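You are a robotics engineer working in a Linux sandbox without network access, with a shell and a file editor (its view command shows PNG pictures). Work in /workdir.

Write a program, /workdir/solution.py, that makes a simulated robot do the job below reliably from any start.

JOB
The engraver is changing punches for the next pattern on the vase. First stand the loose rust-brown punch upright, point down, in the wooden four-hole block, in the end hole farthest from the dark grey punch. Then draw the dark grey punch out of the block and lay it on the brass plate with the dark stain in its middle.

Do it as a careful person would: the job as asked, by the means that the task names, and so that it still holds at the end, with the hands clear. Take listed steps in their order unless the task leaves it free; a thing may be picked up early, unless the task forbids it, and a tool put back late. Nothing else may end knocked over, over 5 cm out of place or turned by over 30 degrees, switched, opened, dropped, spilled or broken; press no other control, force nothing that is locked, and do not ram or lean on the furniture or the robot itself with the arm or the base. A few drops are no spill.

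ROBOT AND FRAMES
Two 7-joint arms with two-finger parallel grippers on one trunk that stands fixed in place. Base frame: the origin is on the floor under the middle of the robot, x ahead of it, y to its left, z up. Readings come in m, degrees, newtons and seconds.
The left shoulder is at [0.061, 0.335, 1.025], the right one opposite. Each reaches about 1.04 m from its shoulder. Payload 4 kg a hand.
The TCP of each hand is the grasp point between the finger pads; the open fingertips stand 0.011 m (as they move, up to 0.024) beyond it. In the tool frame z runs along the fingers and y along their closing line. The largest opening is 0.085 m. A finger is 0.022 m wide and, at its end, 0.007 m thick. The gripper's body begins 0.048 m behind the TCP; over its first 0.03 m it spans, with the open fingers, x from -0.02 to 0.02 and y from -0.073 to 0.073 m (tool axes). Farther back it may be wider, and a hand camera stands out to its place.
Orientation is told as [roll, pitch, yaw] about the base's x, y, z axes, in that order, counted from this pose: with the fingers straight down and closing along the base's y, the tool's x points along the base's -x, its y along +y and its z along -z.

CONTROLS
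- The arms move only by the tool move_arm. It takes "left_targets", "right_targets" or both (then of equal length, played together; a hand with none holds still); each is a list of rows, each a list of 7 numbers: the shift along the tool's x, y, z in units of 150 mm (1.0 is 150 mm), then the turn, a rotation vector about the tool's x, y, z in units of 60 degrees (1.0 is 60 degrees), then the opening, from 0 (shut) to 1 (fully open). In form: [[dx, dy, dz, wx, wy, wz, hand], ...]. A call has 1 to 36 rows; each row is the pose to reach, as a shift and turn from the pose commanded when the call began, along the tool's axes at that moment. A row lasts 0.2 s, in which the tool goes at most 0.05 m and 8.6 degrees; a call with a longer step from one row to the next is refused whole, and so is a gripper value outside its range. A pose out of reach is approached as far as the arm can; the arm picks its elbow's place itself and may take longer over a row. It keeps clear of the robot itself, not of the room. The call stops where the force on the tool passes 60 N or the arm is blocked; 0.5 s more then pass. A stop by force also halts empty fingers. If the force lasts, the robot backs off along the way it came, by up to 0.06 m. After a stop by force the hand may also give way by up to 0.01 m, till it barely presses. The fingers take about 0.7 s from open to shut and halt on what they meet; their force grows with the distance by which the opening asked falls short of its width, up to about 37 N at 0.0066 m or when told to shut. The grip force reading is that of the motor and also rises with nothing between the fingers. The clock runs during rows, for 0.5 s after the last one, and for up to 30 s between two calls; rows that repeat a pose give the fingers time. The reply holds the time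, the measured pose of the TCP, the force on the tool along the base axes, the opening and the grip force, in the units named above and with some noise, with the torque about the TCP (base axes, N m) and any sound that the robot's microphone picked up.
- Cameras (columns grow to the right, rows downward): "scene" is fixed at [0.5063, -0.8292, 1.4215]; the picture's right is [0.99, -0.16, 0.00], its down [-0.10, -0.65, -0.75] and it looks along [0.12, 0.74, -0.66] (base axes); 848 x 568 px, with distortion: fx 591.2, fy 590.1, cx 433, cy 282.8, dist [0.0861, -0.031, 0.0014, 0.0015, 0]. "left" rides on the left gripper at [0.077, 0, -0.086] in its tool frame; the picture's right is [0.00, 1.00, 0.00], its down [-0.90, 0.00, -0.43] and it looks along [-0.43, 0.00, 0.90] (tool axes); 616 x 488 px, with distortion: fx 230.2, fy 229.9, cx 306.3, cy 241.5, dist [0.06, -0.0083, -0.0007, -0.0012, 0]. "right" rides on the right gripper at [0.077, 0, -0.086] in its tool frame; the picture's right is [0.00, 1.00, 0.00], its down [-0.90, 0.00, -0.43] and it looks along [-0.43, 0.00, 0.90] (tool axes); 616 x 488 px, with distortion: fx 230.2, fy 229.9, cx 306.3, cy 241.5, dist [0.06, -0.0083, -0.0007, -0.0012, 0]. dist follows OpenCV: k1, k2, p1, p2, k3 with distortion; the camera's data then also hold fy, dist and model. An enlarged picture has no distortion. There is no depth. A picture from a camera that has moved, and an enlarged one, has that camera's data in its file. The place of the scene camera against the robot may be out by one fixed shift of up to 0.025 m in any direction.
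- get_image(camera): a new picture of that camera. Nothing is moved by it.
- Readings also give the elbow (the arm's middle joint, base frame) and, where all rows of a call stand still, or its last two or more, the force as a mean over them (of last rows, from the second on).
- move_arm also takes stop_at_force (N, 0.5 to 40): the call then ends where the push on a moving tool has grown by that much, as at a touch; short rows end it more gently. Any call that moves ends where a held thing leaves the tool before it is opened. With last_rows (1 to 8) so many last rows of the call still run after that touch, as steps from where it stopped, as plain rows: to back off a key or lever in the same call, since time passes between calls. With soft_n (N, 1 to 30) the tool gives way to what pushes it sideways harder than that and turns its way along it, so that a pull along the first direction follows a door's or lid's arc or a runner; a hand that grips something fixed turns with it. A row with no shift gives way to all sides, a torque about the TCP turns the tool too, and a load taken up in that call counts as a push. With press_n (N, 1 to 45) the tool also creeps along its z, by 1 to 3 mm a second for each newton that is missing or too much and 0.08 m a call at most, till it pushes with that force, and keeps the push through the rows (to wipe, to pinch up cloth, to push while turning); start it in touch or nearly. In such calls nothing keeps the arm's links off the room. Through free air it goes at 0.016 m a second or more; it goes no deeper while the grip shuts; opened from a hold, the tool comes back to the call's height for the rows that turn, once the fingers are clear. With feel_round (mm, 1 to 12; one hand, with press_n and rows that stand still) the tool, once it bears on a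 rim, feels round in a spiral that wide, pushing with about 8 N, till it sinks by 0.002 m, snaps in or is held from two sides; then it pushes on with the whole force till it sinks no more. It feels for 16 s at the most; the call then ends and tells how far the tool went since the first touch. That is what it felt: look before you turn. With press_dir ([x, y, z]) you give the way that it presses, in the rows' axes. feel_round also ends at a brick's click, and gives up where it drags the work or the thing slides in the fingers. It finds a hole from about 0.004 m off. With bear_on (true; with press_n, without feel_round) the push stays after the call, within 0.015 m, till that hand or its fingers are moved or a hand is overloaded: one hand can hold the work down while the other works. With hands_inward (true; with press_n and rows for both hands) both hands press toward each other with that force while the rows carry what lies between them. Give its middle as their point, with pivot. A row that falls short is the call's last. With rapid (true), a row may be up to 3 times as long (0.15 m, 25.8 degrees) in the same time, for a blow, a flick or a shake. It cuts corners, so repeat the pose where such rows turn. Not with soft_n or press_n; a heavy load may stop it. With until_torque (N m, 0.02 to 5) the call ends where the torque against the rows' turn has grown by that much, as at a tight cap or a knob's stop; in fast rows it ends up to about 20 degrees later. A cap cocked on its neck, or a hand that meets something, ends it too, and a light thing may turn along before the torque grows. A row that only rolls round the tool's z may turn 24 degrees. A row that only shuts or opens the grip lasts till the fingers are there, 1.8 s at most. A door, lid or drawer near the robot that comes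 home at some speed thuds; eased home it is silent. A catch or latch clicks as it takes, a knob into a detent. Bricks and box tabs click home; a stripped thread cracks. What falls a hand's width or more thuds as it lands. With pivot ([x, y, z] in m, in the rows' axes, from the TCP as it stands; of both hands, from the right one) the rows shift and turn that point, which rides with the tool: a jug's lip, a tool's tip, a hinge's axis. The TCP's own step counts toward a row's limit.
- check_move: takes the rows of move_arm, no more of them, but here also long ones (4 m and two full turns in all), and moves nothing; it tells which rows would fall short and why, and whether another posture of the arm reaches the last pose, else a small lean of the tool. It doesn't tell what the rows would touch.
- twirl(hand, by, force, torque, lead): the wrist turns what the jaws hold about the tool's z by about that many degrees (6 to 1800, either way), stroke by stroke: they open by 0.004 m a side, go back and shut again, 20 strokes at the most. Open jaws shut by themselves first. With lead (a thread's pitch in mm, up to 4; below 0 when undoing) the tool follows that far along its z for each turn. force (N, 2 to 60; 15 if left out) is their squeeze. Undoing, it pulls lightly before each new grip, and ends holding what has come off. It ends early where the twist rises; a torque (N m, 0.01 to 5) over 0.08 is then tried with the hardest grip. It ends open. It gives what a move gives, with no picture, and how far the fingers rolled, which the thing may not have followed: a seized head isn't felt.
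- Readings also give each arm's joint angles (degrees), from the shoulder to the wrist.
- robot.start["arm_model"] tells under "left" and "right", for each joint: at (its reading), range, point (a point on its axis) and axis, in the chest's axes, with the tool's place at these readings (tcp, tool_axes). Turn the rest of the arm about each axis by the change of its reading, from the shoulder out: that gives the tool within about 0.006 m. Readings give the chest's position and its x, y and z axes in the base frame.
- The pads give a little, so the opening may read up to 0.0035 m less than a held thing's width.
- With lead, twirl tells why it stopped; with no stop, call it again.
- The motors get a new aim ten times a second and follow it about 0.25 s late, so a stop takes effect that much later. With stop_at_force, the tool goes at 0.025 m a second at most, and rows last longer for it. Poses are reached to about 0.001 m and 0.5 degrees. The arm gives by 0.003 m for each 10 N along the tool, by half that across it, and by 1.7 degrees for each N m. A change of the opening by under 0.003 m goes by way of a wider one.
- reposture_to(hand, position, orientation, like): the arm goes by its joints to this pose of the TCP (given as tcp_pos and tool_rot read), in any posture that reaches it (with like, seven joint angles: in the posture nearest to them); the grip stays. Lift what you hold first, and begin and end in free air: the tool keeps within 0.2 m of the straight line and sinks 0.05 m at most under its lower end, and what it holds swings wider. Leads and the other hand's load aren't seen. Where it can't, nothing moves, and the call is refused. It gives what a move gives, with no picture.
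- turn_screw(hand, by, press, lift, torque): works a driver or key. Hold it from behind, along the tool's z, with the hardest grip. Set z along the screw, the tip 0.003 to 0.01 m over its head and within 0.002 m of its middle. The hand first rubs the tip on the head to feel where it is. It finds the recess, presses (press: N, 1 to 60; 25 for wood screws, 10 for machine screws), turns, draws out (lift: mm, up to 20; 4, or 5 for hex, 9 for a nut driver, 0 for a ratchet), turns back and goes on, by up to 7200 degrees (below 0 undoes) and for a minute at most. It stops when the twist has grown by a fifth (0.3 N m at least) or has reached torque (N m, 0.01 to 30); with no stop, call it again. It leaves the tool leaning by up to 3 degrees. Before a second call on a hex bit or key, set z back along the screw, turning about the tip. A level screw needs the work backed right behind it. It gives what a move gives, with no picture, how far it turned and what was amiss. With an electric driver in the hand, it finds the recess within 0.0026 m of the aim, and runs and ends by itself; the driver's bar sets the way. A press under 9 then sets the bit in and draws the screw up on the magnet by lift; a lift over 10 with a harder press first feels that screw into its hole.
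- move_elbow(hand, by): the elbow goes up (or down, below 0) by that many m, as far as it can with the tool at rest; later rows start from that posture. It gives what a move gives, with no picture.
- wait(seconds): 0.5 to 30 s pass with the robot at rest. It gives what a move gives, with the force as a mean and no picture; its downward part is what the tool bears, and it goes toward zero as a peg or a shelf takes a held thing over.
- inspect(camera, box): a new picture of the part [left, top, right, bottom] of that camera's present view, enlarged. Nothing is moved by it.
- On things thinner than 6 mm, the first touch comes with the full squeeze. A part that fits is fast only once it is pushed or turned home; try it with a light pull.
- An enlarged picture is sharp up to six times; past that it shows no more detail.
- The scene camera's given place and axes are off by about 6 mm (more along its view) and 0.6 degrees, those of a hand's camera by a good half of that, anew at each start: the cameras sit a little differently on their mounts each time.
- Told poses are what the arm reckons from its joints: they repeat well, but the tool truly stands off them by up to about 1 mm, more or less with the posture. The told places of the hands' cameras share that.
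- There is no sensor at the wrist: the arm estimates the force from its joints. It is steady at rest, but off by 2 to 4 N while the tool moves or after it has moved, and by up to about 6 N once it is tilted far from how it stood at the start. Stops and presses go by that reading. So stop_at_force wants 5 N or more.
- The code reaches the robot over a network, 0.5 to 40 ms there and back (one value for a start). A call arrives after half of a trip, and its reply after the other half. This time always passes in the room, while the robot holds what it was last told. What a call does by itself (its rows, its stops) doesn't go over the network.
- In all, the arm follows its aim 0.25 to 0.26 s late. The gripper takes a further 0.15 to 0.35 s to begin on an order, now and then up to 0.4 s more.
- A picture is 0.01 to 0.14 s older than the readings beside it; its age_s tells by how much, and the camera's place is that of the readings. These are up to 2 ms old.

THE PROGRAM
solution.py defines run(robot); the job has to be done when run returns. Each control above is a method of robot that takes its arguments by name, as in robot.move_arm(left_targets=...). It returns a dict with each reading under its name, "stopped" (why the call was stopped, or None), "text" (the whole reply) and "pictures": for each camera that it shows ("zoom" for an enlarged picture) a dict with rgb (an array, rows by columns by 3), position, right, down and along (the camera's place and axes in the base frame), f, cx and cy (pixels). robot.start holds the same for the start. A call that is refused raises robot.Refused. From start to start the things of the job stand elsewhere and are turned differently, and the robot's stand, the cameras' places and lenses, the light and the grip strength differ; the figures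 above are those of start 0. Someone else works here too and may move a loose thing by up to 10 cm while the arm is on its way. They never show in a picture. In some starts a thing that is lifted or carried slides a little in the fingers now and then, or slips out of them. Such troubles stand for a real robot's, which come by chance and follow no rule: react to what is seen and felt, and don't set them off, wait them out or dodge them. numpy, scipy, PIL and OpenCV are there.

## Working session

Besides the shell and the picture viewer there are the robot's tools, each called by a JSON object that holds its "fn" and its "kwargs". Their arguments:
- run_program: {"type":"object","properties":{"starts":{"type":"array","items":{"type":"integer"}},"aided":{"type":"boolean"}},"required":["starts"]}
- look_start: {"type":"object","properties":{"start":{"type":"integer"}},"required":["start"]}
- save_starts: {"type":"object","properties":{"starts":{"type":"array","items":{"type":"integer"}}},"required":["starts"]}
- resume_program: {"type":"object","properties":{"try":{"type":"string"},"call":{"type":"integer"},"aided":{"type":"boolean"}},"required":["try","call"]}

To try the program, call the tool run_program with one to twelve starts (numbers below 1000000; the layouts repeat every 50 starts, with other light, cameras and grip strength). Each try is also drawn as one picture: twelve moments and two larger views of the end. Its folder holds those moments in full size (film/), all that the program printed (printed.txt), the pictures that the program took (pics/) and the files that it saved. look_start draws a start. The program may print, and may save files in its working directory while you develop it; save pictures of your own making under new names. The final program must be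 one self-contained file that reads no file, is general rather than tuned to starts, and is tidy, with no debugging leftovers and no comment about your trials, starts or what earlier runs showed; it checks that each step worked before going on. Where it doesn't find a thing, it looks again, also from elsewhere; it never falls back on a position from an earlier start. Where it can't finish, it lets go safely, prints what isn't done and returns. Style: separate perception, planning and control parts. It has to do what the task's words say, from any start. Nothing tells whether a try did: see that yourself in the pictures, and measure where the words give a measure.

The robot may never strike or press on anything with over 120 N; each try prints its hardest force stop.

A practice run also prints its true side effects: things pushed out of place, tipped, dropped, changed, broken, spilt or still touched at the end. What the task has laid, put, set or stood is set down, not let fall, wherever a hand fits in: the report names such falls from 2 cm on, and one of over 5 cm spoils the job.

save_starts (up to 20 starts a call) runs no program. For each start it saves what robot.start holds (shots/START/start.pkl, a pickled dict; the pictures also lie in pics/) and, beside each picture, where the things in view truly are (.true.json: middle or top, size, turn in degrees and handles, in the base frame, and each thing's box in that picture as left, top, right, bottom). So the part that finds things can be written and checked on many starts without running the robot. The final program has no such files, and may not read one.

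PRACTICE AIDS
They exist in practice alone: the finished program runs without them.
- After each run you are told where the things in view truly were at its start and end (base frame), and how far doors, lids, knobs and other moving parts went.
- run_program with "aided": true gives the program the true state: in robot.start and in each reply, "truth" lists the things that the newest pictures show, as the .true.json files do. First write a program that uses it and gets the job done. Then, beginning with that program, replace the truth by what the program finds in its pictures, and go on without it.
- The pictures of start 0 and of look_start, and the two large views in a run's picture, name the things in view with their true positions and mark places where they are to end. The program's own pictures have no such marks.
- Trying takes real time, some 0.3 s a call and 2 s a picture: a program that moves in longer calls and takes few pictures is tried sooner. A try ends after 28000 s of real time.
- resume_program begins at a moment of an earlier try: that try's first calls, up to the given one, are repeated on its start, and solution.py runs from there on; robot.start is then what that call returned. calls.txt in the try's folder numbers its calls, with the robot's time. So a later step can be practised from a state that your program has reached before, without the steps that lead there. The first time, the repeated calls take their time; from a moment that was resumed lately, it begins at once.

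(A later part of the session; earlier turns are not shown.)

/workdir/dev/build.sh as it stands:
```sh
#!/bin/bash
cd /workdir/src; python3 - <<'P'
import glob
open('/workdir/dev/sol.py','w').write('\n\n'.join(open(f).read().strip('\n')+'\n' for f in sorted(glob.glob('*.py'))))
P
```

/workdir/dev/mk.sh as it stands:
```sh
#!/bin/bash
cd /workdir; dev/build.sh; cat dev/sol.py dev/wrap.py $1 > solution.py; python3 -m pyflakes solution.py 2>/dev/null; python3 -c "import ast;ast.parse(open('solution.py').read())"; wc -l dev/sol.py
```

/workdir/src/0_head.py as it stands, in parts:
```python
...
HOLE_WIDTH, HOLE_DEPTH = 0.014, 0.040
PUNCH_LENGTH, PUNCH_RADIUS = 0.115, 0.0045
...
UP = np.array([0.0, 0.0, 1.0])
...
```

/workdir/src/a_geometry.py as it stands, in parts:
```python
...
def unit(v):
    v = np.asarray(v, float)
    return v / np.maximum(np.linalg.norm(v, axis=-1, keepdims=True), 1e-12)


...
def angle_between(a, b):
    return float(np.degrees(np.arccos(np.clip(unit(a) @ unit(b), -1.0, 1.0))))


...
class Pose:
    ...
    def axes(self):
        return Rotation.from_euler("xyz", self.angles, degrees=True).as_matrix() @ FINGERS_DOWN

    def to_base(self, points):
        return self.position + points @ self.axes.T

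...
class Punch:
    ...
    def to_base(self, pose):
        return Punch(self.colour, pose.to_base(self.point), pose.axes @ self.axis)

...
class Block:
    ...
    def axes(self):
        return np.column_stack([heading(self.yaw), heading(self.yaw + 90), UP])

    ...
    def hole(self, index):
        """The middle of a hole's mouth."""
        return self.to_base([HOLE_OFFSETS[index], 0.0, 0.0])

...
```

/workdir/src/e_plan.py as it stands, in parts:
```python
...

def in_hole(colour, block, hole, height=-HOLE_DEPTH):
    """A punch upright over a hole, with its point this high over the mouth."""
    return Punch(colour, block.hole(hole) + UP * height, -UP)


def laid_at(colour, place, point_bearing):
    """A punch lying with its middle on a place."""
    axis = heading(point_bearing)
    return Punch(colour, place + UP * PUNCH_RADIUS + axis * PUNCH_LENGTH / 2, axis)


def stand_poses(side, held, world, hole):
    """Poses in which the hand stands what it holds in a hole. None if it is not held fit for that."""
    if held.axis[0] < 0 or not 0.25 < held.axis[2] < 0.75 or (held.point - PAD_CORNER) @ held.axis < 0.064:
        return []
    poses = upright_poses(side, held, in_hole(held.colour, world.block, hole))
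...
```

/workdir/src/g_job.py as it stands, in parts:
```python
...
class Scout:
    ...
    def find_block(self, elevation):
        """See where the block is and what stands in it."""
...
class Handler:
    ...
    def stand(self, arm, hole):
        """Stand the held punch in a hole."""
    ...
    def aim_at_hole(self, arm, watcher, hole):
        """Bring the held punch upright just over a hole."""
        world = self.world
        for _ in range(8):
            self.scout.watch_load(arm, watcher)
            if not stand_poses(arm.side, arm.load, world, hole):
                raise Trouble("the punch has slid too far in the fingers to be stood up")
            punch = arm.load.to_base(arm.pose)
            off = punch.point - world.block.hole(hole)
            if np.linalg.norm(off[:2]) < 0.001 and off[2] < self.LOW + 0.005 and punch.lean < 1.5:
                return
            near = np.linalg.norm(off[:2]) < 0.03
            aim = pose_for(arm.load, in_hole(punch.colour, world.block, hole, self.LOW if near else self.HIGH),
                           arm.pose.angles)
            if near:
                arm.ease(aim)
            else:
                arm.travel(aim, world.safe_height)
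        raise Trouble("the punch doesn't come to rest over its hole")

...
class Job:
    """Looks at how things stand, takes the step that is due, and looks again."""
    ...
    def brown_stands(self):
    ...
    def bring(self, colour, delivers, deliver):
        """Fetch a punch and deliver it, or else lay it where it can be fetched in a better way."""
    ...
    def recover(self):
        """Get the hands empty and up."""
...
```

```bash
cd /workdir && grep -n -A16 "touch_down<stand" runs/007_start1/trace.txt | grep -v "inspect\|get_image\|find_block\|refine_block" | cut -c1-200 | head -70; grep -h "find_standing" runs/007_start1/trace.txt runs/007_start3/trace.txt | sed 's/.*3: //' | cut -c1-150
```

```text
65:40 57.6 touch_down<stand<bring<_scenario left 36 [0.6794, -0.0652, 0.8104] [-0.9, -58.6, 13.0] F [0.4, -0.4, -2.7] w 0.0093 q [56, 63, 9, 77, 81, 44, 49] e [0.28, 0.02, 1.21] stopped in row 34 (lef
66-      TRUE engraving punch [0.7, -0.061, 0.789] -167.0 2
67-41 58.5 release<stand<bring<_scenario left 1 [0.6792, -0.0639, 0.8107] [-0.8, -58.6, 13.0] F [1.0, -0.9, -3.0] w 0.0093 q [56, 63, 9, 77, 82, 44, 48] e [0.28, 0.02, 1.21]  
68-42 60.2 set_opening<release<stand<bring left 3 [0.6793, -0.064, 0.8108] [-0.9, -58.6, 13.0] F [1.8, -2.7, -1.4] w 0.0363 q [56, 63, 9, 77, 82, 44, 48] e [0.28, 0.02, 1.21]  
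69-      TRUE engraving punch [0.706, -0.058, 0.788] -175.0 13
70-43 62.0 slide<stand<bring<_scenario left 6 [0.6286, -0.0745, 0.8427] [-0.9, -58.6, 13.0] F [2.2, -2.4, -4.1] w 0.0363 q [60, 58, 8, 83, 80, 48, 48] e [0.24, 0.02, 1.25]  
80-     find_standing_punches {0: 'grey mid [0.7039, 0.0608, 0.7892] pt [0.7002, 0.0607, 0.7318] ax [-0.065, -0.002, -0.998] lean 3.7', 3: 'brown mid [0.7059, -0.0567, 0.7883] pt [0.6936, -0.0595, 0.7
81-51 check can_follow<reaches<pick<bring every row is in reach
--
126:78 103.1 touch_down<stand<bring<_scenario left 36 [0.6824, -0.0637, 0.8089] [0.7, -60.4, 11.3] F [-0.2, -2.1, -0.9] w 0.0093 q [57, 64, 10, 77, 83, 45, 47] e [0.27, 0.02, 1.2] stopped in row 33 (l
127-      TRUE engraving punch [0.701, -0.06, 0.789] -171.0 1
128-79 104.0 release<stand<bring<_scenario left 2 [0.6813, -0.0639, 0.8091] [0.8, -59.9, 11.2] F [1.9, -3.2, -2.8] w 0.0093 q [56, 64, 10, 77, 82, 45, 48] e [0.28, 0.02, 1.21]  
129-80 105.5 release<stand<bring<_scenario left 2 [0.6813, -0.0639, 0.8091] [0.8, -59.9, 11.2] F [2.1, -2.3, -3.1] w 0.0093 q [56, 64, 10, 77, 82, 45, 48] e [0.28, 0.02, 1.21]  
130-81 106.9 release<stand<bring<_scenario left 2 [0.6811, -0.0627, 0.8094] [0.8, -59.9, 11.2] F [0.7, -2.9, -2.0] w 0.0093 q [56, 64, 10, 77, 82, 44, 48] e [0.27, 0.02, 1.21]  
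131-      TRUE engraving punch [0.706, -0.057, 0.788] -180.0 13
132-82 108.4 release<stand<bring<_scenario left 2 [0.6811, -0.0627, 0.8093] [0.8, -59.9, 11.2] F [1.4, -2.4, -2.3] w 0.0132 q [56, 64, 10, 77, 82, 44, 48] e [0.27, 0.02, 1.21]  
133-83 109.9 set_opening<release<stand<bring left 3 [0.6811, -0.0627, 0.8093] [0.8, -59.9, 11.2] F [1.5, -2.5, -1.7] w 0.0363 q [56, 64, 10, 77, 82, 44, 48] e [0.27, 0.02, 1.21]  
134-84 111.6 slide<stand<bring<_scenario left 6 [0.6306, -0.0741, 0.8394] [0.7, -59.9, 11.2] F [1.1, -1.8, -3.3] w 0.0363 q [61, 59, 8, 83, 81, 48, 47] e [0.24, 0.02, 1.24]  
--
176:111 150.4 touch_down<stand<bring<_scenario left 36 [0.6835, -0.0644, 0.8091] [1.2, -58.7, 11.1] F [0.8, -0.8, -4.4] w 0.0096 q [56, 64, 9, 76, 80, 44, 51] e [0.28, 0.02, 1.21] stopped in row 33 (l
177-      TRUE engraving punch [0.702, -0.061, 0.789] -172.0 2
178-112 152.2 set_opening<release<stand<bring left 3 [0.6827, -0.064, 0.8093] [1.2, -58.7, 11.1] F [0.1, -1.6, -5.0] w 0.0363 q [56, 64, 9, 76, 80, 44, 51] e [0.28, 0.02, 1.21]  
179-      TRUE engraving punch [0.706, -0.058, 0.788] -180.0 13
180-113 153.9 slide<stand<bring<_scenario left 6 [0.6323, -0.0743, 0.8401] [1.2, -58.7, 11.1] F [2.1, -2.0, -3.1] w 0.0363 q [60, 59, 8, 82, 79, 48, 49] e [0.24, 0.02, 1.24]  
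190-     find_standing_punches {0: 'grey mid [0.7041, 0.0608, 0.789] pt [0.7003, 0.0607, 0.7316] ax [-0.066, -0.002, -0.998] lean 3.8', 3: 'brown mid [0.706, -0.057, 0.7882] pt [0.6937, -0.06, 0.7321]
191-121 check can_follow<reaches<pick<bring every row is in reach
192-122 166.4 travel<close_in_on_standing<pick<bring<_scenario left 9 [0.6419, -0.0722, 0.9098] [-1.0, -47.4, 12.8] F [2.5, -1.7, -3.1] w 0.0849 q [50, 49, -1, 76, 62, 49, 75] e [0.27, 0.09, 1.3]  
--
229:144 193.9 touch_down<stand<bring<_scenario left 36 [0.6817, -0.0653, 0.8102] [2.1, -60.9, 10.5] F [0.6, -3.7, -2.3] w 0.0096 q [57, 65, 10, 76, 81, 46, 48] e [0.27, 0.01, 1.2] stopped in row 33 (l
230-      TRUE engraving punch [0.7, -0.061, 0.79] -172.0 1
231-145 194.8 release<stand<bring<_scenario left 1 [0.68, -0.0641, 0.8107] [2.2, -60.3, 9.9] F [2.3, -3.4, -5.0] w 0.0096 q [57, 64, 10, 77, 82, 45, 48] e [0.27, 0.01, 1.21]  
232-146 196.2 release<stand<bring<_scenario left 2 [0.6801, -0.0641, 0.8107] [2.2, -60.3, 9.9] F [2.6, -4.3, -4.8] w 0.0096 q [57, 64, 10, 77, 82, 45, 49] e [0.27, 0.01, 1.21]  
233-147 197.7 release<stand<bring<_scenario left 2 [0.6801, -0.0641, 0.8105] [2.2, -60.3, 9.9] F [1.5, -4.3, -4.0] w 0.0096 q [57, 64, 10, 77, 82, 45, 49] e [0.27, 0.01, 1.21]  
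234-148 199.1 release<stand<bring<_scenario left 2 [0.6802, -0.0641, 0.811] [2.2, -60.3, 9.9] F [2.0, -3.5, -2.0] w 0.0105 q [57, 64, 10, 77, 82, 45, 49] e [0.27, 0.02, 1.21]  
235-      TRUE engraving punch [0.706, -0.057, 0.788] -180.0 13
236-149 200.1 release<stand<bring<_scenario left 2 [0.6802, -0.0641, 0.811] [2.2, -60.3, 9.9] F [1.8, -4.8, -2.9] w 0.0132 q [57, 64, 10, 77, 82, 45, 49] e [0.27, 0.02, 1.21]  
237-150 201.6 set_opening<release<stand<bring left 3 [0.6802, -0.0641, 0.811] [2.2, -60.3, 9.9] F [1.6, -4.8, -2.7] w 0.0363 q [57, 64, 10, 77, 82, 45, 49] e [0.27, 0.02, 1.21]  
238-151 203.3 slide<stand<bring<_scenario left 6 [0.6296, -0.0759, 0.8405] [2.2, -60.2, 9.9] F [-0.3, -1.7, -4.4] w 0.0363 q [62, 59, 9, 83, 80, 48, 48] e [0.24, 0.01, 1.24]  
--
312:194 247.3 touch_down<stand<bring<_scenario left 36 [0.6817, -0.0644, 0.8087] [2.0, -60.6, 10.2] F [0.8, -2.6, -0.5] w 0.0096 q [58, 65, 12, 77, 80, 44, 48] e [0.27, 0.01, 1.2] stopped in row 34 (l
313-      TRUE engraving punch [0.7, -0.06, 0.789] -174.0 1
314-195 249.1 release<stand<bring<_scenario left 4 [0.6803, -0.0634, 0.809] [2.0, -60.6, 10.3] F [0.2, -2.2, -4.3] w 0.0132 q [58, 65, 12, 77, 81, 44, 48] e [0.27, 0.01, 1.2]  
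315-      TRUE engraving punch [0.706, -0.057, 0.788] 180.0 13
316-196 250.6 set_opening<release<stand<bring left 3 [0.6803, -0.0634, 0.809] [2.0, -60.6, 10.3] F [0.5, -2.0, -4.4] w 0.0363 q [58, 65, 12, 77, 81, 44, 48] e [0.27, 0.01, 1.2]  
317-197 252.3 slide<stand<bring<_scenario left 6 [0.6294, -0.075, 0.8381] [2.0, -60.6, 10.2] F [1.6, -2.2, -4.0] w 0.0363 q [63, 60, 11, 83, 79, 47, 47] e [0.23, 0.01, 1.24]  
318-PRINT [('U', 13, [6.0, 2.0]), ('S', 13, [6.0, 3.0]), ('A', 13, [6.0, 2.0]), ('US', 13, [6.0, 3.0]), ('T', 13, [6.0, 3.0])]
     find_standing_punches {0: 'grey mid [0.7036, 0.0606, 0.7889] pt [0.6998, 0.0604, 0.7315] ax [-0.066, -0.003, -0.998] lean 3.8'}
'brown mid [0.7059, -0.0567, 0.7883] pt [0.6936, -0.0595, 0.7322] ax [-0.213, -0.048, -0.976] lean 12.6'}
'brown mid [0.7062, -0.0565, 0.788] pt [0.6938, -0.0588, 0.7319] ax [-0.215, -0.041, -0.976] lean 12.7'}
'brown mid [0.706, -0.057, 0.7882] pt [0.6937, -0.06, 0.7321] ax [-0.213, -0.052, -0.976] lean 12.7'}
'brown mid [0.7061, -0.0559, 0.7878] pt [0.6937, -0.0593, 0.7318] ax [-0.217, -0.058, -0.974] lean 13.0'}
     find_standing_punches {0: 'grey mid [0.7532, 0.0594, 0.7888] pt [0.7494, 0.0592, 0.7314] ax [-0.066, -0.003, -0.998] lean 3.8'}
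'brown mid [0.7549, -0.0599, 0.7889] pt [0.7487, -0.0611, 0.7318] ax [-0.108, -0.021, -0.994] lean 6.3'}
'brown mid [0.7538, -0.0605, 0.7893] pt [0.7493, -0.0612, 0.732] ax [-0.078, -0.012, -0.997] lean 4.5'}
'brown mid [0.7465, -0.0616, 0.7894] pt [0.7506, -0.0602, 0.732] ax [0.071, 0.025, -0.997] lean 4.3'}
'brown mid [0.7528, -0.0601, 0.7888] pt [0.7462, -0.0614, 0.7317] ax [-0.115, -0.023, -0.993] lean 6.8'}
```

```bash
cd /workdir && python3 - <<'P'
s=open('src/e_plan.py').read()
a=s.index('def in_hole'); b=s.index('def laid_at')
s=s[:a]+'''def in_hole(colour, block, hole, height=-HOLE_DEPTH):
    """A punch over a hole, with its point this high over the mouth.

    The hole is wider than the punch. It is to be let go of barely leaning and all but resting on
    the rim, since toppling across the hole would make its point skid.
    """
    toward = block.axes[:, :2] @ LEAN_WAY[0]
    foot = toward * (HOLE_WIDTH / 2 - PUNCH_RADIUS - 0.0003) - unit(toward) * HOLE_DEPTH * np.tan(np.radians(LEAN_WAY[1]))
    return Punch(colour, block.hole(hole) + foot + UP * height, -unit(UP + unit(toward) * np.tan(np.radians(LEAN_WAY[1]))))


LEAN_WAY = [np.array([0.0, -1.0]), 2.0]


'''+s[b:]
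open('src/e_plan.py','w').write(s)
s=open('src/g_job.py').read()
a=s.index('            punch = arm.load.to_base(arm.pose)\n            off ='); b=s.index('            aim = pose_for')
s=s[:a]+'''            punch = arm.load.to_base(arm.pose)
            wanted = in_hole(punch.colour, world.block, hole, self.LOW)
            off = punch.point - wanted.point
            if np.linalg.norm(off * (1, 1, 0.2)) < 0.001 and angle_between(punch.axis, wanted.axis) < 1.2:
                return
            near = np.linalg.norm(off[:2]) < 0.03
'''+s[b:]
open('src/g_job.py','w').write(s)
P
cat > dev/sc_release.py <<'E'
def _scenario(robot):
    job = Job(robot); res = []
    order = [('near', (0, -1), 2.0), ('far', (0, 1), 2.0), ('nearC', (1, -1), 2.5), ('farC', (1, 1), 2.5), ('nearC2', (-1, -1), 2.5)]
    for name, way, ang in order:
        LEAN_WAY[:] = [np.array(way, float), ang]
        try:
            job.scout.find_block(50.0); job.brown_stands()
            job.bring("brown", job.can_stand, lambda arm: job.handler.stand(arm, job.hole))
            t = robot.truth['engraving punch']; h = robot.truth['punch block hole']['top']
            res.append((name, t.get('tilt'), np.round((np.array(t['centre']) - h)[:2] * 1000).tolist()))
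        except Trouble as t:
            print('T', t); job.recover()
    print(res, round(job.world.block.yaw))
E
dev/mk.sh dev/sc_release.py
```

```text
1405 dev/sol.py
```

{"fn": "run_program", "kwargs": {"starts": [1,2,5,7,8,9,10,11], "aided": true}}

```text
start 1: the program ran to its end; ended at 234 s after 166 calls; force stops 0; side effects: none; picture: runs/008_start1/film.png
truly, at the start (base frame, m): engraving punch middle [0.671, 0.257, 0.724], turned -91.0 degrees; punch block hole top [0.7, -0.06, 0.732], turned -90.0 degrees; dot punch middle [0.704, 0.06, 0.789], turned -90.0 degrees; tarnished brass plate middle [0.724, -0.265, 0.73], turned 88.0 degrees; punch block middle [0.7, 0.0, 0.746], turned -90.0 degrees
truly, at the end (base frame, m): engraving punch middle [0.697, -0.061, 0.789], turned -169.0 degrees; punch block hole top [0.7, -0.06, 0.732], turned -90.0 degrees; dot punch middle [0.704, 0.06, 0.789], turned -90.0 degrees; tarnished brass plate middle [0.724, -0.265, 0.73], turned 88.0 degrees; punch block middle [0.7, 0.0, 0.746], turned -90.0 degrees; spanner middle [0.92, -0.25, 0.725], turned -85.0 degrees; empty sachet middle [0.862, 0.203, 0.721], its own corners [[0.862, 0.241, 0.722], [0.855, 0.16, 0.721], [0.899, 0.211, 0.72], [0.899, 0.211, 0.72]], 100% lying open
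[('near', 13, [6.0, 3.0]), ('far', 3, [3.0, 0.0]), ('nearC', 4, [-3.0, -3.0]), ('farC', 4, [3.0, -3.0]), ('nearC2', 2, [-3.0, -1.0])] -90
calls 166 time 234.1

start 2: the program ran to its end; ended at 228 s after 162 calls; force stops 0; side effects: none; picture: runs/008_start2/film.png
truly, at the start (base frame, m): engraving punch middle [0.671, 0.257, 0.724], turned -91.0 degrees; punch block hole top [0.7, -0.06, 0.732], turned -90.0 degrees; dot punch middle [0.704, 0.06, 0.789], turned -90.0 degrees; tarnished brass plate middle [0.678, -0.33, 0.73], turned 54.0 degrees; punch block middle [0.7, 0.0, 0.746], turned -90.0 degrees; wooden beater middle [0.72, 0.42, 0.736], turned 0.0 degrees; empty sachet middle [0.862, 0.203, 0.721], its own corners [[0.862, 0.241, 0.722], [0.855, 0.16, 0.721], [0.899, 0.211, 0.72], [0.899, 0.211, 0.72]], 100% lying open
truly, at the end (base frame, m): engraving punch middle [0.697, -0.057, 0.79], turned -168.0 degrees; punch block hole top [0.7, -0.06, 0.732], turned -90.0 degrees; dot punch middle [0.704, 0.06, 0.789], turned -90.0 degrees; tarnished brass plate middle [0.678, -0.33, 0.73], turned 54.0 degrees; punch block middle [0.7, 0.0, 0.746], turned -90.0 degrees; spanner middle [0.92, -0.25, 0.725], turned -85.0 degrees; empty sachet middle [0.862, 0.203, 0.721], its own corners [[0.862, 0.241, 0.722], [0.855, 0.16, 0.721], [0.899, 0.211, 0.72], [0.899, 0.211, 0.72]], 100% lying open
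[('near', 3, [-3.0, 0.0]), ('far', 3, [3.0, 1.0]), ('nearC', 2, [-3.0, -3.0]), ('farC', 3, [3.0, -3.0]), ('nearC2', 3, [-3.0, 3.0])] -90
calls 162 time 227.9

start 5: the program ran to its end; ended at 291 s after 161 calls; force stops 0; side effects: none; picture: runs/008_start5/film.png
truly, at the start (base frame, m): engraving punch middle [0.671, 0.207, 0.724], turned -91.0 degrees; punch block hole top [0.7, -0.11, 0.732], turned -90.0 degrees; dot punch middle [0.704, 0.01, 0.789], turned -90.0 degrees; tarnished brass plate middle [0.622, -0.43, 0.73], turned -101.0 degrees; punch block middle [0.7, -0.05, 0.746], turned -90.0 degrees
truly, at the end (base frame, m): engraving punch middle [0.697, -0.108, 0.79], turned -168.0 degrees; punch block hole top [0.7, -0.11, 0.732], turned -90.0 degrees; dot punch middle [0.704, 0.01, 0.789], turned -90.0 degrees; tarnished brass plate middle [0.622, -0.43, 0.73], turned -101.0 degrees; punch block middle [0.7, -0.05, 0.746], turned -90.0 degrees; spanner middle [0.92, -0.3, 0.725], turned -85.0 degrees; empty sachet middle [0.862, 0.153, 0.721], its own corners [[0.862, 0.191, 0.722], [0.855, 0.11, 0.721], [0.899, 0.161, 0.72], [0.899, 0.161, 0.72]], 100% lying open
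[('near', 2, [-3.0, 0.0]), ('far', 3, [3.0, 1.0]), ('nearC', 4, [-3.0, -3.0]), ('farC', 3, [3.0, -3.0]), ('nearC2', 2, [-3.0, 2.0])] -90
calls 161 time 291.1

start 7: the program ran to its end; ended at 291 s after 165 calls; force stops 0; side effects: none; picture: runs/008_start7/film.png
truly, at the start (base frame, m): engraving punch middle [0.721, 0.207, 0.724], turned -91.0 degrees; punch block hole top [0.75, -0.11, 0.732], turned -90.0 degrees; dot punch middle [0.754, 0.01, 0.789], turned -90.0 degrees; tarnished brass plate middle [0.772, -0.321, 0.73], turned 48.0 degrees; punch block middle [0.75, -0.05, 0.746], turned -90.0 degrees; wooden beater middle [0.77, 0.37, 0.736], turned 0.0 degrees
truly, at the end (base frame, m): engraving punch middle [0.747, -0.107, 0.789], turned -168.0 degrees; punch block hole top [0.75, -0.11, 0.732], turned -90.0 degrees; dot punch middle [0.754, 0.01, 0.789], turned -90.0 degrees; tarnished brass plate middle [0.772, -0.321, 0.73], turned 48.0 degrees; punch block middle [0.75, -0.05, 0.746], turned -90.0 degrees; spanner middle [0.97, -0.3, 0.725], turned -85.0 degrees; empty sachet middle [0.912, 0.153, 0.721], its own corners [[0.912, 0.191, 0.722], [0.905, 0.11, 0.721], [0.949, 0.161, 0.72], [0.949, 0.161, 0.72]], 100% lying open
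[('near', 2, [-3.0, -1.0]), ('far', 4, [4.0, 1.0]), ('nearC', 3, [-3.0, -3.0]), ('farC', 5, [4.0, -3.0]), ('nearC2', 4, [-3.0, 3.0])] -90
calls 165 time 291.2

start 8: the program ran to its end; ended at 238 s after 174 calls; force stops 0; side effects: none; picture: runs/008_start8/film.png
truly, at the start (base frame, m): engraving punch middle [0.721, 0.307, 0.724], turned -91.0 degrees; punch block hole top [0.75, -0.01, 0.732], turned -90.0 degrees; dot punch middle [0.754, 0.11, 0.789], turned -90.0 degrees; tarnished brass plate middle [0.684, -0.286, 0.73], turned -25.0 degrees; punch block middle [0.75, 0.05, 0.746], turned -90.0 degrees
truly, at the end (base frame, m): engraving punch middle [0.747, -0.014, 0.789], turned -169.0 degrees; punch block hole top [0.75, -0.01, 0.732], turned -90.0 degrees; dot punch middle [0.754, 0.11, 0.789], turned -90.0 degrees; tarnished brass plate middle [0.684, -0.286, 0.73], turned -25.0 degrees; punch block middle [0.75, 0.05, 0.746], turned -90.0 degrees; spanner middle [0.97, -0.2, 0.725], turned -85.0 degrees; empty sachet middle [0.912, 0.253, 0.721], its own corners [[0.912, 0.291, 0.722], [0.905, 0.21, 0.721], [0.949, 0.261, 0.72], [0.949, 0.261, 0.72]], 100% lying open
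[('near', 2, [-3.0, -1.0]), ('far', 6, [4.0, 0.0]), ('nearC', 4, [-3.0, -3.0]), ('farC', 3, [3.0, -3.0]), ('nearC2', 6, [-3.0, -4.0])] -90
calls 174 time 237.9

start 9: the program ran to its end; ended at 243 s after 167 calls; force stops 0; side effects: none; picture: runs/008_start9/film.png
truly, at the start (base frame, m): engraving punch middle [0.771, 0.307, 0.724], turned -91.0 degrees; punch block hole top [0.8, -0.01, 0.732], turned -90.0 degrees; dot punch middle [0.804, 0.11, 0.789], turned -90.0 degrees; tarnished brass plate middle [0.774, -0.397, 0.73], turned -1.0 degrees
truly, at the end (base frame, m): engraving punch middle [0.805, -0.007, 0.788], turned -175.0 degrees; punch block hole top [0.799, -0.01, 0.732], turned -90.0 degrees; dot punch middle [0.804, 0.109, 0.789], turned -90.0 degrees; tarnished brass plate middle [0.774, -0.397, 0.73], turned -1.0 degrees; punch block middle [0.8, 0.05, 0.746], turned -90.0 degrees; spanner middle [1.02, -0.2, 0.725], turned -85.0 degrees; empty sachet middle [0.962, 0.253, 0.721], its own corners [[0.962, 0.291, 0.722], [0.955, 0.21, 0.721], [0.999, 0.261, 0.72], [0.999, 0.261, 0.72]], 100% lying open
[('near', 2, [-3.0, 0.0]), ('far', 4, [3.0, 0.0]), ('nearC', 6, [-3.0, -4.0]), ('farC', 3, [3.0, -3.0]), ('nearC2', 13, [6.0, 3.0])] -90
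calls 167 time 242.9

start 10: the program ran to its end; ended at 299 s after 178 calls; force stops 0; side effects: none; picture: runs/008_start10/film.png
truly, at the start (base frame, m): engraving punch middle [0.771, 0.257, 0.724], turned -91.0 degrees; punch block hole top [0.8, -0.06, 0.732], turned -90.0 degrees; dot punch middle [0.804, 0.06, 0.789], turned -90.0 degrees; tarnished brass plate middle [0.779, -0.33, 0.73], turned 153.0 degrees
truly, at the end (base frame, m): engraving punch middle [0.798, -0.057, 0.79], turned -169.0 degrees; punch block hole top [0.8, -0.06, 0.732], turned -90.0 degrees; dot punch middle [0.804, 0.06, 0.789], turned -90.0 degrees; tarnished brass plate middle [0.779, -0.33, 0.73], turned 153.0 degrees; punch block middle [0.8, 0.0, 0.746], turned -90.0 degrees; spanner middle [1.02, -0.25, 0.725], turned -85.0 degrees; empty sachet middle [0.962, 0.203, 0.721], its own corners [[0.962, 0.241, 0.722], [0.955, 0.16, 0.721], [0.999, 0.211, 0.72], [0.999, 0.211, 0.72]], 100% lying open
[('near', 2, [-3.0, 0.0]), ('far', 2, [3.0, 1.0]), ('nearC', 4, [-3.0, -3.0]), ('farC', 4, [3.0, -3.0]), ('nearC2', 2, [-2.0, 3.0])] -90
calls 178 time 298.6

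start 11: the program ran to its end; ended at 296 s after 169 calls; force stops 0; side effects: none; picture: runs/008_start11/film.png
truly, at the start (base frame, m): engraving punch middle [0.671, 0.207, 0.724], turned -91.0 degrees; punch block hole top [0.7, -0.11, 0.732], turned -90.0 degrees; dot punch middle [0.704, 0.01, 0.789], turned -90.0 degrees; tarnished brass plate middle [0.688, -0.36, 0.73], turned 172.0 degrees; wooden beater middle [0.72, 0.37, 0.736], turned 0.0 degrees; punch block middle [0.7, -0.05, 0.746], turned -90.0 degrees; empty sachet middle [0.862, 0.153, 0.721], its own corners [[0.862, 0.191, 0.722], [0.855, 0.11, 0.721], [0.899, 0.161, 0.72], [0.899, 0.161, 0.72]], 100% lying open
truly, at the end (base frame, m): engraving punch middle [0.697, -0.108, 0.79], turned -168.0 degrees; punch block hole top [0.7, -0.11, 0.732], turned -90.0 degrees; dot punch middle [0.704, 0.01, 0.789], turned -90.0 degrees; tarnished brass plate middle [0.688, -0.36, 0.73], turned 172.0 degrees; punch block middle [0.7, -0.05, 0.746], turned -90.0 degrees; spanner middle [0.92, -0.3, 0.725], turned -85.0 degrees; empty sachet middle [0.862, 0.153, 0.721], its own corners [[0.862, 0.191, 0.722], [0.855, 0.11, 0.721], [0.899, 0.161, 0.72], [0.899, 0.161, 0.72]], 100% lying open
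[('near', 1, [-3.0, 1.0]), ('far', 3, [3.0, 1.0]), ('nearC', 4, [-3.0, -4.0]), ('farC', 3, [3.0, -3.0]), ('nearC2', 2, [-3.0, 2.0])] -90
calls 169 time 296.1
```

```bash
cd /workdir; ls; wc -l src/*; cat src/0_head.py src/a_geometry.py src/b_views.py
```

```text
dev
pics
runs
shots
solution.py
src
start0
   43 src/0_head.py
  148 src/a_geometry.py
  154 src/b_views.py
  172 src/c_block.py
  161 src/d_punch.py
  212 src/e_plan.py
  137 src/f_arm.py
  364 src/g_job.py
 1391 total
"""Change the engraver's punches: stand the brown one in the block, lay the grey one on the plate.

A punch is held near the fingertips with the hand slanted along it, so that one grip serves both a
lying and an upright punch, and the hand's own camera sees the point.

Parts: geometry, perception (pictures -> things), planning (things -> poses), control (poses ->
motion), and the job, which strings them together and checks each step.
Lengths are in metres and angles in degrees, in the base frame unless said otherwise.
"""
from dataclasses import dataclass, field, replace
from functools import cached_property
from itertools import chain, islice, product
from typing import NamedTuple

import cv2
import numpy as np
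from scipy.optimize import least_squares, minimize
from scipy.spatial.transform import Rotation

# The things of the job
BLOCK_SIZE = np.array([0.170, 0.080, 0.052])
HOLE_OFFSETS = (-0.06, -0.02, 0.02, 0.06)       # along the block, from its middle
HOLE_WIDTH, HOLE_DEPTH = 0.014, 0.040
PUNCH_LENGTH, PUNCH_RADIUS = 0.115, 0.0045
BARE_POINT, TAPER = 0.009, 0.033                # from the point: bright steel, then the dark taper
BARE_RADIUS = {"brown": 0.0027, "grey": 0.0020}  # where the bright steel ends
PLATE_RADIUS, PLATE_HEIGHT, PLATE_FLOOR = 0.099, 0.020, 0.003

# The robot (tool frame, but for the shoulders)
SHOULDERS = {"left": np.array([0.061, 0.335, 1.025]), "right": np.array([0.061, -0.335, 1.025])}
FINGERS_DOWN = np.diag([-1.0, 1.0, -1.0])       # the tool's axes at roll = pitch = yaw = 0
HAND_CAMERA = np.array([0.077, 0.0, -0.086])
HAND_CAMERA_AXES = np.array([[0.0, 1.0, 0.0], [-0.9027, 0.0, -0.4302], [-0.4302, 0.0, 0.9027]]).T
WRIST = np.array([0.0, 0.0, -0.31])
PAD_CORNER = np.array([-0.011, 0.0, 0.0243])    # of the nearly shut fingers, away from the camera
FULL_OPENING = 0.085

UP = np.array([0.0, 0.0, 1.0])
CAMERA_AXES = ("right", "down", "along")


class Trouble(Exception):
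    """A step did not work out; the message says what was seen or felt."""
# ======================================================================================
# Geometry
# ======================================================================================

def unit(v):
    v = np.asarray(v, float)
    return v / np.maximum(np.linalg.norm(v, axis=-1, keepdims=True), 1e-12)


def heading(degrees):
    """The level unit vector at this angle from the base's x axis."""
    a = np.radians(degrees)
    return np.array([np.cos(a), np.sin(a), 0.0])


def bearing(v):
    """The angle of a vector from the base's x axis, seen from above."""
    return float(np.degrees(np.arctan2(v[1], v[0])))


def angle_between(a, b):
    return float(np.degrees(np.arccos(np.clip(unit(a) @ unit(b), -1.0, 1.0))))


def level_distance(a, b):
    return float(np.linalg.norm((a - b)[:2]))


def wrap(degrees, near=0.0):
    """The same angle, within half a turn of `near`."""
    return (degrees - near + 180.0) % 360.0 - 180.0 + near


def turn(axis, degrees):
    """The matrix of a turn about an axis."""
    return Rotation.from_rotvec(unit(axis) * degrees, degrees=True).as_matrix()


def first(things):
    """The first of these that is not None, or None."""
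    return next((thing for thing in things if thing is not None), None)


@dataclass(frozen=True)
class Pose:
    """A place of the TCP with roll, pitch and yaw. The yaw counts whole turns of the wrist too."""
    position: np.ndarray
    angles: np.ndarray

    @classmethod
    def from_axes(cls, axes, rough_yaw):
        """The pose at the origin that has these axes."""
        roll, pitch, yaw = Rotation.from_matrix(axes @ FINGERS_DOWN).as_euler("xyz", degrees=True)
        return cls(np.zeros(3), np.array([roll, pitch, wrap(yaw, rough_yaw)]))

    @cached_property
    def axes(self):
        return Rotation.from_euler("xyz", self.angles, degrees=True).as_matrix() @ FINGERS_DOWN

    def to_base(self, points):
        return self.position + points @ self.axes.T

    def to_tool(self, points):
        return (points - self.position) @ self.axes

    def shifted(self, by):
        return Pose(self.position + by, self.angles)

    def putting(self, point, place):
        """Shifted so that a point of the tool frame comes to a place."""
        return self.shifted(place - self.to_base(point))

    def backed(self, distance):
        """Drawn back along the fingers."""
        return self.shifted(-self.axes[:, 2] * distance)

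    def raised_to(self, height):
        return self.shifted(UP * max(height - self.position[2], 0.0))

    def toward(self, other, share):
        return Pose(self.position + share * (other.position - self.position),
                    self.angles + share * (other.angles - self.angles))


@dataclass(frozen=True)
class Punch:
    colour: str
    point: np.ndarray
    axis: np.ndarray        # from the head to the point

    def at(self, distance):
        """The place on its axis so far from the point."""
        return self.point - np.multiply.outer(distance, self.axis)

    @property
    def middle(self):
        return self.at(PUNCH_LENGTH / 2)

    @property
    def lean(self):
        """Its angle from upright, point down."""
        return angle_between(self.axis, -UP)

    def nearest(self, points):
        """The places on its axis that are nearest to these points."""
        return self.at(np.clip((self.point - points) @ self.axis, 0.0, PUNCH_LENGTH))

    def shifted(self, by):
        return Punch(self.colour, self.point + by, self.axis)

    def reversed(self):
        return Punch(self.colour, self.at(PUNCH_LENGTH), -self.axis)

    def to_base(self, pose):
        return Punch(self.colour, pose.to_base(self.point), pose.axes @ self.axis)

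    def to_tool(self, pose):
        return Punch(self.colour, pose.to_tool(self.point), self.axis @ pose.axes)


@dataclass(frozen=True)
class Block:
    top: np.ndarray         # the middle of its top face
    yaw: float              # of the row of holes

    @property
    def axes(self):
        return np.column_stack([heading(self.yaw), heading(self.yaw + 90), UP])

    @property
    def bench(self):
        """The height of what it stands on."""
        return self.top[2] - BLOCK_SIZE[2]

    def to_base(self, points):
        return self.top + np.asarray(points) @ self.axes.T

    def hole(self, index):
        """The middle of a hole's mouth."""
        return self.to_base([HOLE_OFFSETS[index], 0.0, 0.0])

    def corners(self):
        return self.to_base(np.array(list(product((-0.5, 0.5), (-0.5, 0.5), (0.0, -1.0)))) * BLOCK_SIZE)

    def outside_by(self, points):
        """How far points are from the solid block."""
        local = (points - self.top) @ self.axes + UP * BLOCK_SIZE[2] / 2
        return np.linalg.norm(np.maximum(np.abs(local) - BLOCK_SIZE / 2, 0.0), axis=-1)
# ======================================================================================
# Perception: pictures, and fitting models of edges to them
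# ======================================================================================

class Edges(NamedTuple):
    """Samples of a model's edges. The picture's `channel` rises across each toward `outward`."""
    channel: str
    points: np.ndarray
    tangents: np.ndarray
    outward: np.ndarray
    weights: np.ndarray

    def placed(self, frame):
        """The same edges in the base frame, if they are given in that of a pose or a block."""
        return self._replace(points=frame.to_base(self.points), tangents=self.tangents @ frame.axes.T,
                             outward=self.outward @ frame.axes.T)


def straight_edges(channel, lines, count):
    """Edges from lines given as (one end, other end, outward, weight), `count` samples on each."""
    a, b, outward, weights = (np.repeat(np.array(part, float), count, axis=0) for part in zip(*lines))
    share = np.tile((np.arange(count) + 0.5) / count, len(lines))[:, None]
    return Edges(channel, a + share * (b - a), unit(b - a), outward, weights)


class View:
    """A picture with its camera's model.

    `mount` corrects the told camera: a shift and a rotation vector in its own axes.
    `clear_slope` is how far down the picture (as down / along) the hand's fingers begin.
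    """
    FULL_CONTRAST = {"light": 0.35, "not wood": 0.10, "not brass": 0.10}

    def __init__(self, picture, mount=np.zeros(6), clear_slope=np.inf):
        self.picture, self.mount, self.clear_slope = picture, mount, clear_slope
        self.rgb = np.asarray(picture["rgb"])
        told = Rotation.from_matrix(np.column_stack([picture[name] for name in CAMERA_AXES]))
        self.origin = np.asarray(picture["position"], float) + told.apply(mount[:3])
        self.axes = (told * Rotation.from_rotvec(mount[3:])).as_matrix()
        self.focal = np.array([picture["f"], picture.get("fy", picture["f"])], float)
        self.centre = np.array([picture["cx"], picture["cy"]], float)
        self.dist = np.asarray(picture.get("dist", np.zeros(5)), float)

    def shifted(self, by):
        """The same picture, taken to be from a slightly different place."""
        return View({**self.picture, "position": self.picture["position"] + by}, self.mount, self.clear_slope)

    def project(self, points):
        local = (points - self.origin) @ self.axes
        x, y = np.moveaxis(local[..., :2] / np.maximum(local[..., 2:], 1e-3), -1, 0)
        k1, k2, p1, p2, k3 = self.dist
        r2 = np.minimum(x * x + y * y, 3.0)
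        gain = 1 + r2 * (k1 + r2 * (k2 + r2 * k3))
        return np.stack([x * gain + 2 * p1 * x * y + p2 * (r2 + 2 * x * x),
                         y * gain + 2 * p2 * x * y + p1 * (r2 + 2 * y * y)], -1) * self.focal + self.centre

    def rays(self, pixels):
        flat = (np.asarray(pixels, float).reshape(-1, 1, 2) - self.centre) / self.focal
        flat = cv2.undistortPoints(flat, np.eye(3), self.dist).reshape(-1, 2)
        return unit(np.column_stack([flat, np.ones(len(flat))]) @ self.axes.T)

    def pixels_per_metre(self, points):
        return self.focal[0] / np.maximum((points - self.origin) @ self.axes[:, 2], 1e-3)

    def shows(self, points):
        """Which points lie in the picture and clear of the fingers."""
        local = (points - self.origin) @ self.axes
        pixels = self.project(points)
        inside = np.all((pixels > 2) & (pixels < np.array(self.rgb.shape[1::-1]) - 3), axis=-1)
        return inside & (local[..., 2] > 0.02) & (local[..., 1] < self.clear_slope * np.abs(local[..., 2]) + 1e-9)

    @cached_property
    def channels(self):
        """Log brightness, and hues measured from the grey of the room, so that colour casts drop out."""
        rgb = self.rgb.astype(np.float32)
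        light = np.log(cv2.GaussianBlur(rgb.mean(axis=2), (0, 0), 0.6) + 25)
        r, g, b = cv2.split(np.log(cv2.GaussianBlur(rgb, (0, 0), 1.0) + 6))
        red, yellow = r - g, g - b
        greyish = (light > np.median(light)) & (red + yellow < 0.33)
        if greyish.any():
            red, yellow = red - np.median(red[greyish]), yellow - np.median(yellow[greyish])
        return {"light": light, "red": red, "yellow": yellow,
                "not wood": -np.clip(np.minimum(red, 1.3 * yellow), 0.0, 0.16),
                "not brass": -np.clip(yellow - 1.2 * np.maximum(red - 0.06, 0.0), 0.0, 0.2)}

    def sample(self, channel, pixels):
        flat = np.clip(pixels, -1e4, 1e4).astype(np.float32).reshape(-1, pixels.shape[-2], 2)
        values = cv2.remap(self.channels[channel], flat, None, cv2.INTER_LINEAR, borderMode=cv2.BORDER_REPLICATE)
        return values.reshape(pixels.shape[:-1])

    def edge_frames(self, edges):
        """Where the samples of edges lie in the picture, their outward normals, and what each counts."""
        pixels = self.project(edges.points)
        along = unit(self.project(edges.points + 1e-4 * edges.tangents) - pixels)
        normals = np.stack([along[..., 1], -along[..., 0]], -1)
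        outward = self.project(edges.points + 1e-4 * edges.outward) - pixels
        normals *= np.sign((normals * outward).sum(-1, keepdims=True))
        return pixels, normals, edges.weights * self.shows(edges.points)

    def contrast(self, edges, gap):
        """How clearly each sample of the edges is there (-1 to 1), and what it counts."""
        pixels, normals, weights = self.edge_frames(edges)
        step = normals * np.maximum(gap * self.pixels_per_metre(edges.points), 1.5)[..., None]
        rise = self.sample(edges.channel, pixels + step) - self.sample(edges.channel, pixels - step)
        return np.clip(rise / self.FULL_CONTRAST[edges.channel], -1.0, 1.0), weights

    def find_edges(self, edges, reach):
        """The steepest rise within `reach` of each sample: its pixel, its normal, and its weight."""
        pixels, normals, weights = self.edge_frames(edges)
        span = np.clip(reach * self.pixels_per_metre(edges.points), 2.0, 40.0)[:, None]
        offsets = np.arange(-np.ceil(span.max()) - 2, np.ceil(span.max()) + 2.1, 0.5)
        lines = pixels[:, None] + offsets[:, None] * normals[:, None]
        along = normals[:, None, ::-1] * [1, -1]
        profile = sum(self.sample(edges.channel, lines + k * along) for k in (-1.2, 0.0, 1.2)) / 3
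        rise, offsets = profile[:, 4:] - profile[:, :-4], offsets[2:-2]
        best = np.argmax((rise * np.maximum(1 - 0.6 * (offsets / span) ** 2, 0.0))[:, 1:-1], axis=1) + 1
        before, peak, after = (rise[np.arange(len(rise)), best + k] for k in (-1, 0, 1))
        between = np.clip(0.5 * (after - before) / np.maximum(2 * peak - before - after, 1e-6), -1.0, 1.0)
        found = pixels + (offsets[best] + 0.5 * between)[:, None] * normals
        return found, normals, weights * np.clip(2 * peak / self.FULL_CONTRAST[edges.channel], 0.0, 1.0)


def support(view, model_edges, gap):
    """How well a view bears out a model, from -1 to 1. Leading axes of the edges are alternatives."""
    total = weight = 0.0
    for edges in model_edges:
        contrast, weights = view.contrast(edges, gap)
        total, weight = total + (contrast * weights).sum(-1), weight + weights.sum(-1)
    whole = sum(np.sum(edges.weights, axis=-1) for edges in model_edges)
    return total / np.maximum(weight, 0.4 * whole + 1e-9)


def fit_edges(views, model, spread, reaches, start=None):
    """The parameters with which `model(parameters, view)` lies best on the edges in the views.

    Parameters are expected within about `spread` of zero. Edges are sought within each of the
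    `reaches` in turn, and those that disagree with the rest lose their say.
    """
    spread = np.asarray(spread, float)
    scaled = np.zeros(len(spread)) if start is None else start / spread
    for reach in reaches:
        sought = [[view.find_edges(edges, reach) for edges in model(scaled * spread, view)] for view in views]

        def misfit(guess):
            parts = [guess]
            for view, finds in zip(views, sought):
                for edges, (found, normals, weights) in zip(model(guess * spread, view), finds):
                    off = ((view.project(edges.points) - found) * normals).sum(-1)
                    slack = np.maximum(0.25 * reach * view.pixels_per_metre(edges.points), 0.6)
                    parts.append(np.sign(off) * np.sqrt(2 * weights * np.log1p((off / slack) ** 2)))
            return np.concatenate(parts)

        scaled = least_squares(misfit, scaled, diff_step=None, max_nfev=12, xtol=1e-4, ftol=1e-4).x
    return scaled * spread
```

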